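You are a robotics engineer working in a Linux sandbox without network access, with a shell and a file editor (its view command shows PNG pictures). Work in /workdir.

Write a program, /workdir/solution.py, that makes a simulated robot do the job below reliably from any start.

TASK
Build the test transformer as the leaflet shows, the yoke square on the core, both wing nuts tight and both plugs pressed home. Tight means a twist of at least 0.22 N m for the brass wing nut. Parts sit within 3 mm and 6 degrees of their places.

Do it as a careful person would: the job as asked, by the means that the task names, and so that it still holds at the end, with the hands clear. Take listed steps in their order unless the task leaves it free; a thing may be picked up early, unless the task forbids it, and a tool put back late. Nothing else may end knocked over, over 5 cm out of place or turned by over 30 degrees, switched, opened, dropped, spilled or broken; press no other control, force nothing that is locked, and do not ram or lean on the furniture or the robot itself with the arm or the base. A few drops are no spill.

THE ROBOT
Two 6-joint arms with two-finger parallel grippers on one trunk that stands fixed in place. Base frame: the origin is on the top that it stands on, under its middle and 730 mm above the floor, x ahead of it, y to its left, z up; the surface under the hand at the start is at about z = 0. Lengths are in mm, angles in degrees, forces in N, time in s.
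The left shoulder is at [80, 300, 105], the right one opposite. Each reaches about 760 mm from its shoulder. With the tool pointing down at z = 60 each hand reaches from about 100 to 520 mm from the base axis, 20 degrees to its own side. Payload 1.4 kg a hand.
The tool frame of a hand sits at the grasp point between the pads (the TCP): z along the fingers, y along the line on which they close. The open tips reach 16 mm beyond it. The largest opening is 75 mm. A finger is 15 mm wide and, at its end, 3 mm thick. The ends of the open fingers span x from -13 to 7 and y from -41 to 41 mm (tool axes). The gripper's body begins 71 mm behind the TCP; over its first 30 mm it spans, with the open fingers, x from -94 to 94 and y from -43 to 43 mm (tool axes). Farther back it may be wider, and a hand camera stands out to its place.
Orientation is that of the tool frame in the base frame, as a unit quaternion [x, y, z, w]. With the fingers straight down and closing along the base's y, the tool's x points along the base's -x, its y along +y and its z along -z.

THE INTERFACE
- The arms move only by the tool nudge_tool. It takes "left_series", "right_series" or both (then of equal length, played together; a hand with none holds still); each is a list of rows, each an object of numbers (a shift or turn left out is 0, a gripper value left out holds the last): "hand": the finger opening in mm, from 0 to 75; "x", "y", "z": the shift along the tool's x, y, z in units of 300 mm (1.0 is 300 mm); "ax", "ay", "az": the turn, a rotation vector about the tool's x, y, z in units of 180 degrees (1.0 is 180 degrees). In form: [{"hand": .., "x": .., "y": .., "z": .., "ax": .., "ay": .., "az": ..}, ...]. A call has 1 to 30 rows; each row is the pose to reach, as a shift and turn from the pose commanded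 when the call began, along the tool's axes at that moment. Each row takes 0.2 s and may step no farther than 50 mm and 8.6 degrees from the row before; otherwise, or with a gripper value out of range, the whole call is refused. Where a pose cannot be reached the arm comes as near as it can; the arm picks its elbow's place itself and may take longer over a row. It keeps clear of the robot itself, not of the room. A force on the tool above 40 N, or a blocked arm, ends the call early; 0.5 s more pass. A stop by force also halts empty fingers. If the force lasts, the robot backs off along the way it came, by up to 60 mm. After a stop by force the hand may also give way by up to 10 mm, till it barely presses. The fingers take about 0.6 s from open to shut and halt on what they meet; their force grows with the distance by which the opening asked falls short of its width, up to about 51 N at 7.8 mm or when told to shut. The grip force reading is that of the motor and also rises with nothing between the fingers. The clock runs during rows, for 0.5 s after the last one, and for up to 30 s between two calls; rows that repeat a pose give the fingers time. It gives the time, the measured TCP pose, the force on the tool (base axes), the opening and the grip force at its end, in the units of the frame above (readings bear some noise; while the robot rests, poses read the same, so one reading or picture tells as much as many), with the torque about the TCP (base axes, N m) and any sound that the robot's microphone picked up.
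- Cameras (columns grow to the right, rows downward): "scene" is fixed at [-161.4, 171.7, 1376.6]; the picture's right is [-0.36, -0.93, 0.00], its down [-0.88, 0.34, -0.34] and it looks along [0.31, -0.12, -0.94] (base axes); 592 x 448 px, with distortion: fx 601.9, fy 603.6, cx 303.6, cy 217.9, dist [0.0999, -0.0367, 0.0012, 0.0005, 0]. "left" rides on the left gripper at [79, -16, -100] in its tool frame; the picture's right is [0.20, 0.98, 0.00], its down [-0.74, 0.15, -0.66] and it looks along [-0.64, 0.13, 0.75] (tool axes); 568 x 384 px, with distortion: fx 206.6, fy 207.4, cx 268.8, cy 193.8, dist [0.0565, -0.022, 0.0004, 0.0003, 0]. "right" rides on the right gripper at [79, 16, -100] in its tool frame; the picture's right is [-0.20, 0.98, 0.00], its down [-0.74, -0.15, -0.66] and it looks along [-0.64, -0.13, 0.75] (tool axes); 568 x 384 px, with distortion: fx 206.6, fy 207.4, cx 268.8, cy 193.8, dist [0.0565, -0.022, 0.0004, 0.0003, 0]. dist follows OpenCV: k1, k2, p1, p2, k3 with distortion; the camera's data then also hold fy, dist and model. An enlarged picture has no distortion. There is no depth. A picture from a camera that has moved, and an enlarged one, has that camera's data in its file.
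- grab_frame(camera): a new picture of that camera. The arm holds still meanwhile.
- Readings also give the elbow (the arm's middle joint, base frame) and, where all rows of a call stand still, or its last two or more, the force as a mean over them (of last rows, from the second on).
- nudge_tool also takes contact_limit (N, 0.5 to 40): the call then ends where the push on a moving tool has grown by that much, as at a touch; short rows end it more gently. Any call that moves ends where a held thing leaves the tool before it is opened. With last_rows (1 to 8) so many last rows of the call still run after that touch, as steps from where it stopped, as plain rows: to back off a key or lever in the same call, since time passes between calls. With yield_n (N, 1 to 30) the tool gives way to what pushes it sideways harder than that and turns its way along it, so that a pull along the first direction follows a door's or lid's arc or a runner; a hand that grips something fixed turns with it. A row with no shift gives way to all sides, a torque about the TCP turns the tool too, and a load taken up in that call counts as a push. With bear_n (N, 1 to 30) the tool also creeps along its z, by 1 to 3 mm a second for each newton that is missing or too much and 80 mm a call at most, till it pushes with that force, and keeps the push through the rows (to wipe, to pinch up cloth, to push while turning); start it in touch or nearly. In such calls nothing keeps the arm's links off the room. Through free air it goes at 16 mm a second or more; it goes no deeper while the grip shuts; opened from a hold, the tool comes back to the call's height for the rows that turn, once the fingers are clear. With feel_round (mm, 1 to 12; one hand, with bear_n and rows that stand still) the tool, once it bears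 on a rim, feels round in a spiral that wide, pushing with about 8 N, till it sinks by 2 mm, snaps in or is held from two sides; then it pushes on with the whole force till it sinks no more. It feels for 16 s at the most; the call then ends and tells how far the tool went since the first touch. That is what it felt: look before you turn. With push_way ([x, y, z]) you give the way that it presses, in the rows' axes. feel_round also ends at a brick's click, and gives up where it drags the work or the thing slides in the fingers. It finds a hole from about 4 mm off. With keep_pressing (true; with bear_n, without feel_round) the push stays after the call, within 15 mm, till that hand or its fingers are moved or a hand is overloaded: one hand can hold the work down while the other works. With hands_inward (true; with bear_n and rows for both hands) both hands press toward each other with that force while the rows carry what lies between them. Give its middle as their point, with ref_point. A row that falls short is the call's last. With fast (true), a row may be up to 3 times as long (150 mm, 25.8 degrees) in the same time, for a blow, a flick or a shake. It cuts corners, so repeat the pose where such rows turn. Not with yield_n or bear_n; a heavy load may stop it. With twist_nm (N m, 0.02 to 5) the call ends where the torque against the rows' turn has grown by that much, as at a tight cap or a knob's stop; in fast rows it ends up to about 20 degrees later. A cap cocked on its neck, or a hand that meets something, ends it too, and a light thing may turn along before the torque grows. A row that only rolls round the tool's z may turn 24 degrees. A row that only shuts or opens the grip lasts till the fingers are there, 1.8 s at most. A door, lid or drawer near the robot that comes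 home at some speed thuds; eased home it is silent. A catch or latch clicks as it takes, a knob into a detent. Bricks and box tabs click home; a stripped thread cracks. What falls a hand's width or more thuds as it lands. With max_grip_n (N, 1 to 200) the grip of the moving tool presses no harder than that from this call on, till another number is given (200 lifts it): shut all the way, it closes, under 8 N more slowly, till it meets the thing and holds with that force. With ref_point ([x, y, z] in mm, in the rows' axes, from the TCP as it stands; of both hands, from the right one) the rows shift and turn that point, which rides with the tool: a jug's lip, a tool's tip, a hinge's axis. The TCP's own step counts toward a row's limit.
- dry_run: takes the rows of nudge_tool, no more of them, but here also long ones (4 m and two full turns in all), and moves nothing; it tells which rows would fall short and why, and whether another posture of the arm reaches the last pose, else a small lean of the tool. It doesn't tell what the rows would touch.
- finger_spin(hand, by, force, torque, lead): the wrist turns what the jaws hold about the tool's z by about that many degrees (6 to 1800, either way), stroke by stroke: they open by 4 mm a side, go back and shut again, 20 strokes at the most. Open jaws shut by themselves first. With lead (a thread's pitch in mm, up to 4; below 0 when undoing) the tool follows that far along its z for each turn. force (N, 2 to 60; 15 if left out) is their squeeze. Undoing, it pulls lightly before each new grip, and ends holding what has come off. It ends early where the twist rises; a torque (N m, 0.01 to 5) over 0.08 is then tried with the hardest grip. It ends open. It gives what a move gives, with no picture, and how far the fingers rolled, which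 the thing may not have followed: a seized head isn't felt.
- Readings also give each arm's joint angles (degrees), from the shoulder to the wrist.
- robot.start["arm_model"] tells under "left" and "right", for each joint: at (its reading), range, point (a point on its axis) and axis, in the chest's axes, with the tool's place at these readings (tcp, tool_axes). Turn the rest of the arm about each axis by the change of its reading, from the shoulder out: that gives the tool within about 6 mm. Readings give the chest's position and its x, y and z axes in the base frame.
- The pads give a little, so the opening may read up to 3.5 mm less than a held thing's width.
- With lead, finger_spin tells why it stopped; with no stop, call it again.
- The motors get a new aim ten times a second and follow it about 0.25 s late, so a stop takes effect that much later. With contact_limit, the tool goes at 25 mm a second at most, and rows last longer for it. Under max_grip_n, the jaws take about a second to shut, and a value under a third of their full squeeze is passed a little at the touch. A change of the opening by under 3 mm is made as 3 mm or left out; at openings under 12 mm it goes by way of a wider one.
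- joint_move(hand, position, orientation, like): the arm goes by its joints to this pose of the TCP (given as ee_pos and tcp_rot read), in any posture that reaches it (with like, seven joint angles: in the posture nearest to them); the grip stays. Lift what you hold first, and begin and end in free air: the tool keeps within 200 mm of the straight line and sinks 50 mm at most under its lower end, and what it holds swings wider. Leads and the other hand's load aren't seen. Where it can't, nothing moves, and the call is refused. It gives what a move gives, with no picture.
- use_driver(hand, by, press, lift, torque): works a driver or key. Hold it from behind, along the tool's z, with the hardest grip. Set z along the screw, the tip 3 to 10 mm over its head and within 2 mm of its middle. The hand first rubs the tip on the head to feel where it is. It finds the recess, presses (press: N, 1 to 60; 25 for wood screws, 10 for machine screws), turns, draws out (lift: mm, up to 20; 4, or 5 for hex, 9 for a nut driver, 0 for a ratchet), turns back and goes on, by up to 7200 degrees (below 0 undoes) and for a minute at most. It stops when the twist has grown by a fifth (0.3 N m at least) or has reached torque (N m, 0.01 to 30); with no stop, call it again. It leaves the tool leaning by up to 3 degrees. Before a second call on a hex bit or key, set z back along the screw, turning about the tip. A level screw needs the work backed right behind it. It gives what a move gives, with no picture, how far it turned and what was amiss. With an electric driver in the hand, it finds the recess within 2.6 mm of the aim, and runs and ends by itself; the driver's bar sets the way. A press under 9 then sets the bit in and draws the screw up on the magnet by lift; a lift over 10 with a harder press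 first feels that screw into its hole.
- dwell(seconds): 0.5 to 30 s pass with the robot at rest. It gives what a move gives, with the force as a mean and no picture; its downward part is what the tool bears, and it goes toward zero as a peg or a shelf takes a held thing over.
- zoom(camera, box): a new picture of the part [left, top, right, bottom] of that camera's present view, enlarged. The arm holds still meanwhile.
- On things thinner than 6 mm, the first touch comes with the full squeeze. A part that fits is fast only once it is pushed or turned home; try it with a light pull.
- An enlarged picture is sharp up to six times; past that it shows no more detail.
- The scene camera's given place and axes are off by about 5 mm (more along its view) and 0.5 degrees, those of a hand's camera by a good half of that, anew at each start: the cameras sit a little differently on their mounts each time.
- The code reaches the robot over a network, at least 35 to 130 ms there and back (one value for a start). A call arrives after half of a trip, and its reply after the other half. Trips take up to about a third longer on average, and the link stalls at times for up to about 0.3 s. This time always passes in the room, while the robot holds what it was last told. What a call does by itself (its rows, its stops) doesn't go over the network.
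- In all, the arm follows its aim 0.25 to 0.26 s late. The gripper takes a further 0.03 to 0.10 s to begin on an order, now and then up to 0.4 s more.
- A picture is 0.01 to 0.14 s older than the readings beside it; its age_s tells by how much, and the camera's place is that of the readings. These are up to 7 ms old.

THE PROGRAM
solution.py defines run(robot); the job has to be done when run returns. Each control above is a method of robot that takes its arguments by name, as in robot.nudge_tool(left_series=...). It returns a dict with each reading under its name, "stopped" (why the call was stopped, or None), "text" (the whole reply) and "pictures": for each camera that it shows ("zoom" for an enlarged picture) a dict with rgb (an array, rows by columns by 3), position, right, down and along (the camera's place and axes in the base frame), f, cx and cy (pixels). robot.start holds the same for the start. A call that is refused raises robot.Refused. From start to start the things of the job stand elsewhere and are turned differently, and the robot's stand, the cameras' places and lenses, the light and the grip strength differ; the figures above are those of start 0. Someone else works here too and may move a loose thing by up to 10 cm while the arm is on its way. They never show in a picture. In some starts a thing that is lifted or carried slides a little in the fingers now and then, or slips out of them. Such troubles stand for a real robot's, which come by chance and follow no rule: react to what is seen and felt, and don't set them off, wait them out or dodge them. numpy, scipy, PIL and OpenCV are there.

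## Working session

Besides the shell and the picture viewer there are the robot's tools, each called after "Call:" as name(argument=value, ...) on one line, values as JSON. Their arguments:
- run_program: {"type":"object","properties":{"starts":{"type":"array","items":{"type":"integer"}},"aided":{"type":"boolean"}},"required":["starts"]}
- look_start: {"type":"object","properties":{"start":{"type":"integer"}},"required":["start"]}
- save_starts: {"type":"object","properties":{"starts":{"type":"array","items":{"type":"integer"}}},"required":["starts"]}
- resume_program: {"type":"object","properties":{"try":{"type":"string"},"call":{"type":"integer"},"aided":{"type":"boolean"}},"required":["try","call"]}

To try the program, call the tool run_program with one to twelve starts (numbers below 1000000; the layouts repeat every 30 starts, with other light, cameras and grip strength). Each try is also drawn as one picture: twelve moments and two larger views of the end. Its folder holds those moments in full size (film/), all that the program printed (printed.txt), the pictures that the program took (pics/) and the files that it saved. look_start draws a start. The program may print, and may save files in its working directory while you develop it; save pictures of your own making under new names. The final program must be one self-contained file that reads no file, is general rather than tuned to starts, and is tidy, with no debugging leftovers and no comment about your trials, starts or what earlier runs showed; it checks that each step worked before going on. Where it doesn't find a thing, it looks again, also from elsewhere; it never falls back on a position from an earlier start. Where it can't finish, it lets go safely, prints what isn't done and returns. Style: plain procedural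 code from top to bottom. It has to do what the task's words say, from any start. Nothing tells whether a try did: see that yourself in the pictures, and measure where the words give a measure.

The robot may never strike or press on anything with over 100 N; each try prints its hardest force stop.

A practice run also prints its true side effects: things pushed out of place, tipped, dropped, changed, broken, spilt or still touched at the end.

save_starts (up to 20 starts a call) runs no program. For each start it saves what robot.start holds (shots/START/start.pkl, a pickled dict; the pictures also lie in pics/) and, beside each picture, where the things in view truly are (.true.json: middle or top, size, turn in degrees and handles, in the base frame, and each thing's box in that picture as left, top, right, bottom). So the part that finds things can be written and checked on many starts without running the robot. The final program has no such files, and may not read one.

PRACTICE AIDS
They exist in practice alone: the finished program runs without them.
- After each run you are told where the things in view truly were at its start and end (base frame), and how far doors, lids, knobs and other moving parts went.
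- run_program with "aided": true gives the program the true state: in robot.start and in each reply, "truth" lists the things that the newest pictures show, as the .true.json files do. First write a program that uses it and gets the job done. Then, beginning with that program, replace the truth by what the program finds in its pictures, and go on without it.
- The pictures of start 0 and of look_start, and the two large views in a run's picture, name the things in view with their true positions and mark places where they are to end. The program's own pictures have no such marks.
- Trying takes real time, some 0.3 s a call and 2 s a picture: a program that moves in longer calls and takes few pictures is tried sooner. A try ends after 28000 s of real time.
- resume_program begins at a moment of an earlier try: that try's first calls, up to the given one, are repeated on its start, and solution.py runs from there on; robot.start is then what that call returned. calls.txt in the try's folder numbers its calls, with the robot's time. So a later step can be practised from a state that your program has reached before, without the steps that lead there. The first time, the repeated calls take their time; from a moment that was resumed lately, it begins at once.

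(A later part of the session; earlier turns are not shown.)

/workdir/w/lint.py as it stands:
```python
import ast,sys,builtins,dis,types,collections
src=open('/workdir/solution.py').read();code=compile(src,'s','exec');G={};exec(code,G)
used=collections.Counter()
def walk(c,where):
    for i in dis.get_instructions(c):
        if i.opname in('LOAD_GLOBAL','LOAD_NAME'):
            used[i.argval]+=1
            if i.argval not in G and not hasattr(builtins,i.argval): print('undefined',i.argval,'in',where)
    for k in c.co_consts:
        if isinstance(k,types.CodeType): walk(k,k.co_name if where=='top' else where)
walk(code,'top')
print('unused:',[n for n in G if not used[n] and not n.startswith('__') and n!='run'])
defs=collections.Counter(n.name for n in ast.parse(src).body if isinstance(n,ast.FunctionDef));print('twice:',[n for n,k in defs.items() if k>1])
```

```bash
cd /workdir; ls; wc -l src/*; cat mk.sh; cat w/full.py w/logger.py
```

```text
mk.sh
pics
runs
shots
solution.py
src
src_009
src_011
src_012
start0
w
   107 src/00_head.py
   123 src/10_shapes.py
    26 src/15_parts.py
   134 src/20_fit.py
   162 src/25_paint.py
   130 src/30_arm.py
   138 src/40_room.py
   111 src/50_move.py
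    87 src/60_look.py
   272 src/65_find.py
   188 src/70_grips.py
   344 src/75_handle.py
   198 src/80_nuts.py
   100 src/90_build.py
  2120 total
#!/bin/bash
# mk.sh [experiment.py]: builds solution.py
cd /workdir
if [ -n "$1" ]; then cat src/*.py w/logger.py "$@" > solution.py; else cat src/*.py > solution.py; fi
python3 w/lint.py; wc -l solution.py
_run=run
def run(robot):
    try: _run(logged(robot))
    except Exception: print(traceback.format_exc())
    finally:
        snap('end');save_log()
        builtins.print('\n'.join(l[:110] for l in NOTES if any(k in l for k in('WRONG','FELL','PUSH','STOPPED','HEARD','Traceback','Not done','is built','SNAP end'))))


# ---- development logging
import pickle, time, types, traceback, builtins, io
LOG = []
NOTES = []
def print(*a, **k):
    f = io.StringIO(); builtins.print(*a, file=f, end=''); NOTES.append('%4d ' % len(LOG) + f.getvalue())
def logged(robot):
    out = types.SimpleNamespace(start=robot.start, Refused=robot.Refused)
    def wrap_(name):
        def f(**k):
            t = time.time(); c = time.process_time()
            r = getattr(robot, name)(**k)
            LOG.append(dict(name=name, args=k, reply={a: b for a, b in r.items() if a != 'pictures'},
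                            pics={c: {a: b for a, b in p.items() if a != 'rgb'} for c, p in r.get('pictures', {}).items()},
                            real=time.time() - t, cpu=c, aim={s: S[s].get('aim') for s in SIDES if s in S}))
            if 'heard' in r.get('text', ''): print('HEARD', r['text'][r['text'].index('heard'):][:40].split('\n')[0])
            return r
        return f
    for n in ('nudge_tool', 'zoom', 'grab_frame', 'dwell', 'joint_move', 'dry_run', 'finger_spin'):
        setattr(out, n, wrap_(n))
    return out
def snap(tag):
    st = {k: v for k, v in S.items() if k != 'robot'}
    st['parts'] = {n: {k: v for k, v in p.items() if k != 'shape'} for n, p in S['parts'].items()}
    pickle.dump(st, open('state_%d.pkl' % len(LOG), 'wb')); print('SNAP', tag, 't', S['time'])
def save_log():
    pickle.dump(LOG, open('log.pkl', 'wb')); open('notes.txt', 'w').write('\n'.join(NOTES) + '\n')
np.set_printoptions(precision=2, suppress=True, linewidth=170)
```

```bash
cd /workdir; cat src/00_head* src/10_shapes* src/15_parts*
```

```text
"""Builds the test transformer of the leaflet with two arms and their hand cameras.

Every part is a small solid model whose edges are fitted to enlarged pictures. The
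fits also calibrate the arms, whose readings are off by degrees, and guide each part
onto its place. Lengths are in mm, angles in degrees, poses are 4 x 4 matrices.
"""
from functools import lru_cache

import cv2
import numpy as np
from scipy.linalg import eigh
from scipy.spatial import ConvexHull
from scipy.spatial.transform import Rotation

cv2.setNumThreads(1)
EYE = np.eye(4)
SIDES = ("left", "right")
S = {}  # all that is known at present: readings, commands, calibration, parts


# ---------------------------------------------------------------- poses

def shift(x=0.0, y=0.0, z=0.0):
    pose = np.eye(4)
    pose[:3, 3] = x, y, z
    return pose


def turn(axis, degrees):
    i, j = {"x": (1, 2), "y": (2, 0), "z": (0, 1)}[axis]
    pose = np.eye(4)
    pose[i, i] = pose[j, j] = np.cos(np.radians(degrees))
    pose[j, i] = np.sin(np.radians(degrees))
    pose[i, j] = -pose[j, i]
    return pose


def inv(pose):
    back = np.eye(4)
    back[:3, :3] = pose[:3, :3].T
    back[:3, 3] = -pose[:3, :3].T @ pose[:3, 3]
    return back


def apply(pose, points):
    return np.asarray(points, float) @ pose[:3, :3].T + pose[:3, 3]


def from_six(six):
    """The pose of a shift and a rotation vector."""
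    pose = shift(*six[:3])
    pose[:3, :3] = cv2.Rodrigues(np.radians(np.asarray(six[3:], float)))[0]
    return pose


def to_six(pose):
    return np.r_[pose[:3, 3], np.degrees(Rotation.from_matrix(pose[:3, :3]).as_rotvec())]


def carry(pose):
    """The matrix that takes a small shift and turn from a pose's own frame into the outer one."""
    x, y, z = np.radians(pose[:3, 3])
    matrix = np.kron(np.eye(2), pose[:3, :3])
    matrix[:3, 3:] = np.array([[0, -z, y], [z, 0, -x], [-y, x, 0]]) @ pose[:3, :3]
    return matrix


def spread(*deviations):
    return np.diag(np.square(deviations, dtype=float))


def between(a, b, share):
    return a @ from_six(share * to_six(inv(a) @ b))


def apart(a, b):
    """How far two poses are from each other: (mm, degrees)."""
    six = to_six(inv(a) @ b)
    return norm(six[:3]), norm(six[3:])


def miss_of(pose, place):
    """The shift and the turn, along the base's axes, that take a place to a pose."""
    return np.r_[(pose - place)[:3, 3], to_six(pose @ inv(place))[3:]]


def moved(pose, six):
    """A pose shifted, and turned about its own origin, along the base's axes."""
    return shift(*pose[:3, 3]) @ from_six(six) @ shift(*-pose[:3, 3]) @ pose


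def norm(v):
    return np.linalg.norm(v, axis=-1)


def unit(v):
    return v / np.maximum(norm(v), 1e-9)[..., None]


def wrap(degrees, period=360.0):
    return (degrees + period / 2) % period - period / 2


def bearing(v):
    return np.degrees(np.arctan2(v[1], v[0]))


# ---------------------------------------------------------------- solid models

def block(x, y, z, rounded=0.0):
    """The corner points of a box with these ranges."""
    corners = np.array([(a, b, c) for a in x for b in y for c in z], float)
    if not rounded:
        return corners
    out = np.sign(corners - corners.mean(0))
    ways = unit(np.array([(a, b, 3 - a - b) for a in range(4) for b in range(4 - a)], float))
    return (corners[:, None] + rounded * out[:, None] * (ways - 1)).reshape(-1, 3)


def rod(x, y, rings, facets=16):
    """The points of an upright round body with rings of (radius, z)."""
    a = np.arange(facets) * 2 * np.pi / facets
    return np.vstack([np.c_[x + r * np.cos(a), y + r * np.sin(a), np.full(facets, z)] for r, z in rings])


def faces_of(points):
    planes = ConvexHull(points).equations
    return planes[np.unique(planes.round(4), axis=0, return_index=True)[1]]


def edges_of(points, spacing):
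    """Samples of a convex body's edges: point, direction, both faces' normals, length, sharpness."""
    hull, rows = ConvexHull(points), []
    for i, corners in enumerate(hull.simplices):
        for k, j in enumerate(hull.neighbors[i]):
            n1, n2 = hull.equations[i, :3], hull.equations[j, :3]
            if j > i and n1 @ n2 < 0.9999:
                a, b = points[corners[k - 1]], points[corners[k - 2]]
                count = int(np.ceil(norm(b - a) / spacing))
                along = a + (b - a) * ((np.arange(count) + 0.5) / count)[:, None]
                rest = np.r_[unit(b - a), n1, n2, norm(b - a) / count, n1 @ n2 < 0.6]
                rows.append(np.c_[along, np.tile(rest, (count, 1))])
    return np.vstack(rows)


def model(bodies=(), fill=(), outlines=(), hollows=(), spacing=1.0):
    """Bodies and fill are (paint, points) and hide things; bodies, outlines and hollows have edges."""
    edges = [edges_of(p, spacing) for p in (*[p for _, p in bodies], *outlines)]
    for points in hollows:
        rim = edges_of(points, spacing)
        rim[:, 6:12] = 0
        edges.append(rim[rim[:, 13] > 0])
    paints, solids = zip(*bodies, *fill)
    low, high = np.array([p.min(0) for p in solids]), np.array([p.max(0) for p in solids])
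    return {"edges": np.vstack([np.zeros((0, 14)), *edges]), "paints": paints,
            "faces": [faces_of(p) for p in solids], "middles": (low + high) / 2, "halves": (high - low) / 2,
            "corners": block(*zip(low.min(0), high.max(0)))}


def pierced(paint, x, y, z, at=(0.0,)):
    """A slab with square holes for the core's legs, as the arguments of model()."""
    h = 13.6
    cuts = [-y] + [c + s for c in at for s in (-h, h)] + [y]
    fill = [block((-x, -h), (-y, y), z), block((h, x), (-y, y), z)]
    fill += [block((-x, x), cuts[i:i + 2], z) for i in range(0, len(cuts), 2)]
    return {"fill": [(paint, p) for p in fill], "outlines": [block((-x, x), (-y, y), z)],
            "hollows": [block((-h, h), (c - h, c + h), z) for c in at]}


def stand_model():
    bodies = [("slate", block((-60, 60), (-105, 105), (14, 28.4), 3.6)), ("dark", block((-13, 13), (-29, 29), (28, 54)))]
    for s, paint in ((1, "red"), (-1, "blue")):
        bodies += [("dark", block((-13, 13), (s * 29, s * 55), (28, 120))),
                   ("any", rod(0, s * 90, [(6, 28), (6, 145.7)], 6)),
                   ("any", rod(0, s * 90, [(3, 145.7), (3, 167.2), (2.2, 168)])),
                   (paint, block((-54, -42), (s * 27, s * 57), (27, 28.5)))]
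        bodies += [("dark", block((t * 13.3, t * 23.8), (s * 18.2, s * 65.7), (28.3, 53.8))) for t in (1, -1)]
    return model(bodies, spacing=1.5)


def coil_model(paint):
    top, bottom = pierced(paint, 28, 28, (47.5, 50)), pierced(paint, 28, 28, (0, 2.5))
    winding = [("copper", block((-25, 25), (-25, 25), (2.5, 44), 3))]
    sockets = [rod(-36.1, y, [(r, 49), (r, 50)], 24) for y in (-9.5, 9.5) for r in (2.3, 3.6)]
    return model([(paint, block((-44, -25), (-18.8, 18.8), (31, 50)))], top["fill"] + bottom["fill"] + winding,
                 top["outlines"] + bottom["outlines"], top["hollows"] + sockets)


def nut_model():
    wing = [(6.5, 1.25), (16.5, 7.9), (17, 9.3), (17, 17.6), (16.3, 19.2), (15.2, 19.9), (10.9, 19.9), (9.9, 19.3), (6.5, 12.1)]
    wings = [np.array([(x, s * y, z) for x in (-1.5, 1.5) for y, z in wing]) for s in (1, -1)]
    return model([("brass", p) for p in (rod(0, 0, [(7.5, 0), (7.5, 11)], 32), *wings)],
                 hollows=[rod(0, 0, [(3.36, 0), (3.36, 11)], 24)], spacing=0.7)


def plug_model(paint, height, extras=()):
    pins = [("brass", rod(0, y, [(1.88, 0), (1.88, -14), (1.1, -15)])) for y in (-9.5, 9.5)]
    return model([(paint, block((-6.5, 6.5), (-16, 16), (0, height), 2)), *pins, *extras], spacing=0.8)


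BULB = rod(0, 0, [(5.9 * np.cos(a), 28.45 + 5.9 * np.sin(a)) for a in np.radians(range(-50, 76, 25))])
SHAPES = {
    "stand": stand_model(),
    "spacer": model(**pierced("tan", 24, 24, (0, 8))),
    "red coil": coil_model("red"),
    "blue coil": coil_model("blue"),
    "plate": model(**pierced("brown", 24, 68, (0, 6), (-42, 42))),
    "yoke": model([("dark", block((-13, 13), (-55, 55), (0, 26)))]),
    "bar": model([("steel", block((-11, 11), (-102, 102), (0, 8)))],
                 hollows=[rod(0, y, [(3.7, 7), (3.7, 8)], 24) for y in (-90, 90)]),
    "nut": nut_model(),
    "bridging plug": plug_model("dark", 26),
    "lamp plug": plug_model("yellow", 18, [("any", rod(0, 0, [(5, 18), (5, 22.45)])), ("any", BULB)]),
    "holder": model([("tan", block((-15, 15), (-65, 65), (0, 16)))],
                    hollows=[rod(0, y, [(2.7, 15), (2.7, 16)]) for y in (-49.5, -30.5, 30.5, 49.5)]),
    "plate rack": model([("tan", block((-30, 30), (s * 59.4, s * 67), (0, 11.8))) for s in (1, -1)]),
    "bar rack": model([("tan", block((-24.6, 24.6), (s * 56.2, s * 63.6), (0, 11.8))) for s in (1, -1)]),
}


def tips_model(opening):
    """The outlines of the fingertips."""
    points = np.array([(5.1, 0, 14.8), (6.2, 0, 13.7), (-5.4, 0, 14.8), (5.1, 1.5, 14.8), (6.2, 2.55, 13.7), (-5.4, 1.5, 14.8),
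                       (6.05, -0.1, -6), (-23.1, -0.1, -6), (6.05, 6.2, -6), (-23.1, 3, -6)])
    tips = model([("dark", (points + (0, opening / 2, 0)) * (1, s, 1)) for s in (1, -1)], spacing=0.4)
    tips["edges"] = tips["edges"][tips["edges"][:, 2] > -5.5]
    tips["edges"][:, 13] = 0
    return tips


# ---------------------------------------------------------------- the parts and how they may lie

MAT = 10.0
ROUND, HALF, QUARTER = range(0, 360, 15), range(0, 180, 12), range(0, 90, 15)
ON_SIDE = [turn("y", 90), turn("x", 90), turn("x", -90), turn("x", 180)]


def resting(shape, attitude=EYE, raised=0.0):
    """The pose in which a model lies on the mat in this attitude."""
    return shift(0, 0, MAT + raised - apply(attitude, shape["edges"][:, :3])[:, 2].min()) @ attitude


def rests(kind):
    """How a part may lie, the usual ways first: (pose, the turns about the vertical that differ)."""
    shape = SHAPES[kind]
    if kind in ("plate", "bar"):
        return [(resting(shape, raised=12), HALF), (resting(shape), HALF)]
    if kind.endswith("coil"):
        return [(resting(shape, attitude), ROUND) for attitude in (EYE, *ON_SIDE)]
    if kind.endswith("plug"):
        return [(resting(shape, turn("y", 90)), ROUND), (resting(shape, raised=1), HALF), (resting(shape, turn("x", 90)), ROUND)]
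    if kind == "nut":
        return [(resting(shape), HALF)] + [(resting(shape, turn("y", 90) @ turn("z", a)), ROUND) for a in (19.5, -19.5)]
    return [(resting(shape), QUARTER if kind == "spacer" else HALF)]
```

```bash
cd /workdir; cat src/20_fit* src/25_paint*
```

```text
# ---------------------------------------------------------------- fitting models to pictures

def to_pixels(picture, points):
    """Where points of the camera's frame show in an enlarged picture."""
    return points[..., :2] / np.maximum(points[..., 2:], 1.0) * picture["f"] + picture["middle"]


def in_picture(picture, pixels, rim=3):
    height, width = picture["image"].shape[:2]
    return (pixels > rim).all(-1) & (pixels < (width - 1 - rim, height - 1 - rim)).all(-1)


def sample(image, pixels):
    flat = pixels.reshape(len(pixels), -1, 2).astype(np.float32)
    values = cv2.remap(image, flat, None, cv2.INTER_LINEAR, borderMode=cv2.BORDER_REPLICATE)
    return values.reshape(pixels.shape[:-1] + image.shape[2:])


def cast(points, shape, pose, growth=0.0):
    """Follows the rays to points of the camera's frame: the share of the way to the first solid, and which."""
    shares, hits = np.full(len(points), np.inf), np.full(len(points), -1)
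    rays, eye = unit(points), inv(pose)[:3, 3]
    for k, (centre, radius) in enumerate(zip(apply(pose, shape["middles"]), norm(shape["halves"] + growth))):
        near = np.flatnonzero(centre @ centre - (rays @ centre) ** 2 < radius ** 2)
        if len(near):
            faces = shape["faces"][k]
            slope = points[near] @ (pose[:3, :3] @ faces[:, :3].T)
            cross = (growth - faces[:, :3] @ eye - faces[:, 3]) / np.where(np.abs(slope) < 1e-9, 1e-9, slope)
            enter = np.where(slope < 0, cross, 0).max(1)
            first = enter < np.minimum(np.where(slope >= 0, cross, np.inf).min(1), shares[near])
            shares[near[first]], hits[near[first]] = enter[first], k
    return shares, hits


def hidden(points, screens):
    """Which points of the camera's frame lie behind one of the screens: (model, pose, growth)."""
    behind = np.zeros(len(points), bool)
    for shape, pose, growth in screens:
        behind |= cast(points, shape, pose, growth)[0] < 1
    return behind


def seen_edges(shape, pose, picture, screens, gap=5.0, most=500):
    """The samples of a model's edges that show in the picture, about gap pixels apart."""
    edges = shape["edges"]
    sight = inv(pose)[:3, 3] - edges[:, :3]
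    front1, front2 = (sight * edges[:, 6:9]).sum(1) >= 0, (sight * edges[:, 9:12]).sum(1) >= 0
    edges = edges[np.where(edges[:, 13] > 0, front1 | front2, front1 != front2)]
    points = apply(pose, edges[:, :3])
    pixels = to_pixels(picture, points)
    length = norm(to_pixels(picture, points + edges[:, 3:6] @ pose[:3, :3].T) - pixels) * edges[:, 12]
    length *= in_picture(picture, pixels) & (points[:, 2] > 10)
    steps = np.floor(np.cumsum(length) / max(gap, length.sum() / (1.5 * most)))
    keep = np.flatnonzero(np.diff(steps, prepend=0) > 0)
    return edges[keep[~hidden(points[keep], [(shape, pose, -0.12), *screens])]]


def project_edges(edges, pose, picture):
    """The samples' pixels and the normals of the edges there."""
    points = apply(pose, edges[:, :3])
    pixels = to_pixels(picture, points)
    way = unit(to_pixels(picture, points + 0.1 * edges[:, 3:6] @ pose[:3, :3].T) - pixels)
    return pixels, way[:, ::-1] * (-1, 1)


def find_steps(picture, pixels, normals, reach):
    """The three clearest steps in colour across each sample: their offsets and their weights."""
    offsets = np.arange(-reach - 2, reach + 3, dtype=float)
    line = pixels[:, None] + offsets[:, None] * normals[:, None]
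    sideways = normals[:, None, ::-1] * (-1.5, 1.5)
    profile = sum(sample(picture["image"], line + k * sideways) for k in (-1, 0, 1)) / 3
    step = norm(profile[:, 2:] - profile[:, :-2]) / 2
    a, b, c = step[:, :-2], step[:, 1:-1], step[:, 2:]
    peak = np.where((b >= a) & (b > c) & (b > picture["grain"]), b, 0)
    place = offsets[2:-2] + 0.5 * (a - c) / np.minimum(a - 2 * b + c, -1e-6)
    best = np.argsort(-peak, axis=1)[:, :3]
    peak, place = np.take_along_axis(peak, best, 1), np.take_along_axis(place, best, 1)
    return np.where(peak > 0, place, 1e3), peak / (peak + 3 * picture["grain"]) * np.sqrt(peak / (peak[:, :1] + 1e-6))


def edge_jacobian(edges, pose, picture, normals):
    """How the samples move across their edges as the model shifts and turns in its own frame."""
    points = apply(pose, edges[:, :3])
    slope = np.c_[normals, -(normals * points[:, :2]).sum(1) / points[:, 2]] * (picture["f"] / points[:, 2:])
    slope = slope @ pose[:3, :3]
    return np.c_[slope, np.radians(np.cross(edges[:, :3], slope))]


def refine(shape, pose, pictures, screens, doubt, reaches=(8, 5, 3, 2), prior=None):
    """Fits the pose of a model in the camera's frame; doubt is the covariance of the prior pose.

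    Gives the pose, the share of the visible edges that were met, their number, and what the
    pictures tell about the pose as an information matrix. It also gives the slide of the model, by
    one pixel, against which the fewest of the edges that could tell were met, and their share.
    """
    prior, stiffness = pose if prior is None else prior, np.linalg.inv(doubt)
    fit = {"pose": pose, "met": 0.0, "count": 0, "information": np.zeros((6, 6)), "support": 0.0, "slide": np.zeros(6)}
    for reach in reaches:
        views = []
        for picture in pictures:
            edges = seen_edges(shape, pose, picture, screens)
            if len(edges) > 5:
                pixels, normals = project_edges(edges, pose, picture)
                views.append((picture, edges, pixels, normals, *find_steps(picture, pixels, normals, reach)))
        if not views:
            break
        for width in (0.6 * reach, 0.45 * reach, 0.35 * reach, 0.3 * reach):
            rows, misses, weights = [], [], []
            for picture, edges, pixels, normals, place, clear in views:
                miss = place - ((to_pixels(picture, apply(pose, edges[:, :3])) - pixels) * normals).sum(1)[:, None]
                weight = clear / (1 + (miss / width) ** 2) ** 2
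                best = np.arange(len(edges)), weight.argmax(1)
                rows.append(edge_jacobian(edges, pose, picture, normals))
                misses.append(miss[best])
                weights.append(weight[best])
            rows, misses, weights = np.vstack(rows), np.concatenate(misses), np.concatenate(weights)
            information = rows.T @ (rows * weights[:, None]) / max(width, 1.0) ** 2 / 2
            pull = rows.T @ (weights * misses) / max(width, 1.0) ** 2 / 2 + stiffness @ to_six(inv(pose) @ prior)
            pose = pose @ from_six(np.linalg.solve(information + stiffness, pull))
        met = rows[np.abs(misses) < 1.5]
        shares, slides = eigh(met.T @ met + stiffness, rows.T @ rows + stiffness)
        fit = {"pose": pose, "met": np.mean(np.abs(misses) < 1.0), "count": len(misses), "information": information,
               "support": shares[0], "slide": slides[:, 0] / max(np.abs(rows @ slides[:, 0]).max(), 1e-6)}
    return fit


def prepare(shot, mat):
    """An enlarged picture, made ready for fitting."""
    image = cv2.GaussianBlur(shot["rgb"].astype(np.float32), (0, 0), 0.8)
    grain = np.median(norm(image[::4, 2::4] - image[::4, :-2:4][:, :image[:, 2::4].shape[1]])) / 2
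    return {"image": image, "f": shot["f"], "middle": np.array([shot["cx"], shot["cy"]]), "grain": 1.2 + 1.5 * grain,
            "mat": mat}


# ---------------------------------------------------------------- finding things by their paints

# The ranges of log(red / green), log(blue / green) and log(brightness), each against the mat's.
PAINTS = {"red": ((0.6, 9), (-0.35, 0.1), (-9, 9)), "blue": ((-0.5, 0.25), (0.2, 0.9), (-9, 9)),
          "brass": ((0.2, 0.65), (-9, -0.22), (-9, 9)), "brown": ((0.38, 0.7), (-0.38, -0.13), (-0.7, 0.2)),
          "dark": ((0.18, 0.33), (-0.18, 0.02), (-9, -0.15)), "tan": ((0.3, 0.52), (-0.58, -0.25), (-0.7, 0.5)),
          "yellow": ((0.22, 0.5), (-9, -0.6), (-0.4, 0.6)), "steel": ((0.15, 0.33), (-0.2, -0.05), (0.05, 9)),
          "slate": ((-0.03, 0.12), (0.07, 0.14), (-0.5, 0.3))}


def tints(image):
    logs = np.log(image[::2, ::2].astype(np.float32) + 6)
    return np.dstack([logs[..., 0] - logs[..., 1], logs[..., 2] - logs[..., 1], logs.max(-1)])


def mat_tint(tint, guess=(-0.27, 0.14, 5.1), within=(0.17, 0.15, 0.8)):
    """The mat's colour in a picture: that of the pixels which are near the guess."""
    mat = (np.abs(tint - guess) < within).all(-1)
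    return np.median(tint[mat], axis=0) if mat.mean() > 0.03 else np.array(guess)


def paint_map(picture, paint):
    """How much each pixel of a picture, at half its size, looks like a paint."""
    if "tints" not in picture:
        tint = tints(picture["image"])
        picture["tints"] = tint - mat_tint(tint, picture["mat"], (0.09, 0.05, 0.6))
    if paint not in picture:
        low, high = np.array(PAINTS[paint]).T
        beyond = np.maximum(np.maximum(low - picture["tints"], picture["tints"] - high), 0) / (0.045, 0.045, 0.15)
        deep_shade = np.clip(-0.6 - picture["tints"][..., 2], 0, 0.6) * (paint == "dark")
        picture[paint] = np.maximum(np.exp(-0.5 * (beyond ** 2).sum(-1)), deep_shade)
    return picture[paint]


def depth_map(picture, screens):
    """How far the nearest of the screens is from the camera, at a quarter of the picture's size."""
    height, width = picture["image"].shape[:2]
    pixels = np.stack(np.meshgrid(np.arange(0, width, 4), np.arange(0, height, 4)), -1)
    rays = np.c_[((pixels - picture["middle"]) / picture["f"]).reshape(-1, 2), np.ones(pixels.size // 2)]
    depths = [cast(rays, shape, pose, growth + 0.5)[0] for shape, pose, growth in screens]
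    return np.min([np.full(len(rays), np.inf), *depths], axis=0).reshape(pixels.shape[:2])


def look_up(values, pixels, step):
    cells = np.clip(np.rint(pixels / step).astype(int), 0, np.array(values.shape[1::-1]) - 1)
    return values[cells[..., 1], cells[..., 0]]


def swatch(shape, pose, across=20):
    """Points that show on a model at this pose, with their paints, and points just around it, with none."""
    growth = 2 + 0.04 * np.ptp(shape["corners"], axis=0).min()
    corners = apply(pose, shape["corners"] + growth * np.sign(shape["corners"] - shape["corners"].mean(0)))
    middle, size, angle = cv2.minAreaRect((corners[:, :2] / np.maximum(corners[:, 2:], 20)).astype(np.float32))
    step = np.sqrt(size[0] * size[1]) / across
    grid = np.stack(np.meshgrid(*[np.arange(step / 2, s, step) - s / 2 for s in size]), -1).reshape(-1, 2)
    rays = np.c_[grid @ turn("z", -angle)[:2, :2] + middle, np.ones(len(grid))]
    shares, solids = cast(rays, shape, pose)
    shares[solids < 0] = cast(rays[solids < 0], shape, pose, growth)[0]
    hit = np.isfinite(shares)
    return apply(inv(pose), rays[hit] * shares[hit, None]), np.array([*shape["paints"], ""])[solids[hit]]


def likeness(shape, poses, picture, depths, across=20):
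    """For like poses of a model: how well its paints show in the picture, and how much of it is in view."""
    points, paints = swatch(shape, poses[0], across)
    points = points @ poses[:, :3, :3].transpose(0, 2, 1) + poses[:, None, :3, 3]
    pixels = to_pixels(picture, points)
    inside, nearest = in_picture(picture, pixels, 0), look_up(depths, pixels, 4)
    seen, total, weight = inside & (nearest > points[..., 2] - 2), 0.0, 1e-9
    for paint in PAINTS.keys() & set(paints):
        own = paints == paint
        share = seen[:, own] / np.sqrt(own.sum())
        total = total + (share * look_up(paint_map(picture, paint), pixels[:, own], 2)).sum(1)
        weight = weight + share.sum(1) + 0.05 * np.sqrt(own.sum())
    rim = paints == ""
    free = (inside & np.isinf(nearest))[:, rim]
    spill = (free * look_up(paint_map(picture, shape["paints"][0]), pixels[:, rim], 2)).sum(1) / (free.sum(1) + 2)
    return total / weight - 0.6 * spill, seen[:, ~rim].mean(1)


def scatter(pose, sixes):
    poses = np.tile(EYE, (len(sixes), 1, 1))
    poses[:, :3, :3], poses[:, :3, 3] = Rotation.from_rotvec(np.radians(sixes[:, 3:])).as_matrix(), sixes[:, :3]
    return pose @ poses


def align_paints(shape, pose, picture, depths, doubt):
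    """The pose, within the doubt, at which a model's paints show best."""
    random, stiffness = np.random.default_rng(1), np.linalg.inv(doubt)
    mean, width = np.zeros(6), 1.5 * doubt
    for _ in range(6):
        sixes = np.vstack([mean, random.multivariate_normal(mean, width, 300, method="eigh")])
        score = likeness(shape, scatter(pose, sixes), picture, depths, 28)[0]
        best = sixes[np.argsort(0.004 * ((sixes @ stiffness) * sixes).sum(1) - score)[:25]]
        mean, width = best.mean(0), 0.8 * np.cov(best.T) + 0.2 * width
    return pose @ from_six(mean)


def judge(fit, shape, picture, depths):
    """Adds to a fit how much of the model is in view, and its worth from 0 to 1."""
    like, seen = likeness(shape, fit["pose"][None], picture, depths, 28)
    worth = (fit["met"] * np.clip(like[0] + 0.35, 0, 1) + 0.4 * max(like[0] - 0.65, 0)) * min(1, fit["count"] / 30)
    return dict(fit, seen=seen[0], like=like[0], worth=worth)


def match(shape, pose, picture, screens, doubt, good=0.75, depths=None):
    """Fits a model that is near this pose: by its edges, and unless that is good, by its paints first."""
    depths = depth_map(picture, screens) if depths is None else depths
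    random, fits = np.random.default_rng(2), []
    for attempt in range(7):
        if attempt == 1:
            aligned = align_paints(shape, pose, picture, depths, doubt)
        first = pose if attempt == 0 else aligned
        if attempt > 1:
            first = first @ from_six(0.35 * random.multivariate_normal(np.zeros(6), doubt, method="eigh"))
        reaches = (8, 5, 3, 2) if attempt == 1 else (16, 11, 8, 5, 3, 2)
        fits.append(judge(refine(shape, first, [picture], screens, doubt, reaches, pose), shape, picture, depths))
        if fits[-1]["worth"] > good + 0.1 - 0.03 * attempt:
            break
    return max(fits, key=lambda fit: fit["worth"])


def blobs(picture, paint, size, camera, height, depths, area):
    """The places at this height, inside the area, where unexplained patches of a paint and of that size show."""
    rows, columns = depths.shape
    pixels = np.stack(np.meshgrid(np.arange(columns), np.arange(rows)), -1) * 4.0
    rays = np.dstack([(pixels - picture["middle"]) / picture["f"], np.ones(depths.shape)]) @ camera[:3, :3].T
    far = (height - camera[2, 3]) / np.minimum(rays[..., 2], -0.05)
    places = camera[:3, 3] + rays * far[..., None]
    inside = ((places[..., :2] > area[0]) & (places[..., :2] < area[1])).all(-1) & np.isinf(depths)
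    if not inside.any():
        return []
    patch = cv2.resize(paint_map(picture, paint), (columns, rows), interpolation=cv2.INTER_AREA) * inside
    sigma = 0.3 * size * picture["f"] / np.median(far[inside]) / 4
    strength = cv2.GaussianBlur(patch, (0, 0), sigma) - 0.6 * cv2.GaussianBlur(patch, (0, 0), 2.5 * sigma)
    peaks = (strength == cv2.dilate(strength, np.ones((2 * int(sigma) + 3,) * 2))) & (strength > 0.1)
    return places[peaks][np.argsort(-strength[peaks])][:5]


def planar_doubt(shape, pose, *deviations):
    """A doubt along the base's axes about a model's middle, in the model's own frame."""
    lever = carry(inv(pose) @ shift(*apply(pose, shape["corners"].mean(0))))
    return lever @ spread(*deviations) @ lever.T


def guesses(shape, ways, picture, camera, depths, area):
    """Where a model may lie in a picture, going by its paints: (score, pose, how far off it may be)."""
    middle, extent, back = shape["corners"].mean(0), np.ptp(shape["corners"], axis=0), inv(camera)
    size = 0.8 * np.sqrt(np.prod(np.sort(extent)[1:]))
    for place in blobs(picture, shape["paints"][0], size, camera, apply(ways[0][0], middle)[2] + 4, depths, area):
        for rest, turns in ways:
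            rest = shift(*-apply(rest, middle)[:2]) @ rest
            steps = np.maximum(np.abs(rest[:2, :3]) @ extent, 30) * 0.09
            grid = np.array([(0, 0)] + [(i, j) for i in range(-3, 4) for j in range(-3, 4)]) * steps
            for angle in turns:
                poses = scatter(shift(*place[:2]) @ turn("z", angle), np.c_[grid, np.zeros((len(grid), 4))]) @ rest
                like, seen = likeness(shape, back @ poses, picture, depths, 15)
                corners = shape["corners"] @ poses[:, :2, :3].transpose(0, 2, 1) + poses[:, None, :2, 3]
                score = like * np.minimum(seen + 0.15, 1) * ((corners > area[0]) & (corners < area[1])).all((1, 2))
                yield score.max(), poses[score.argmax()], steps.mean()
```

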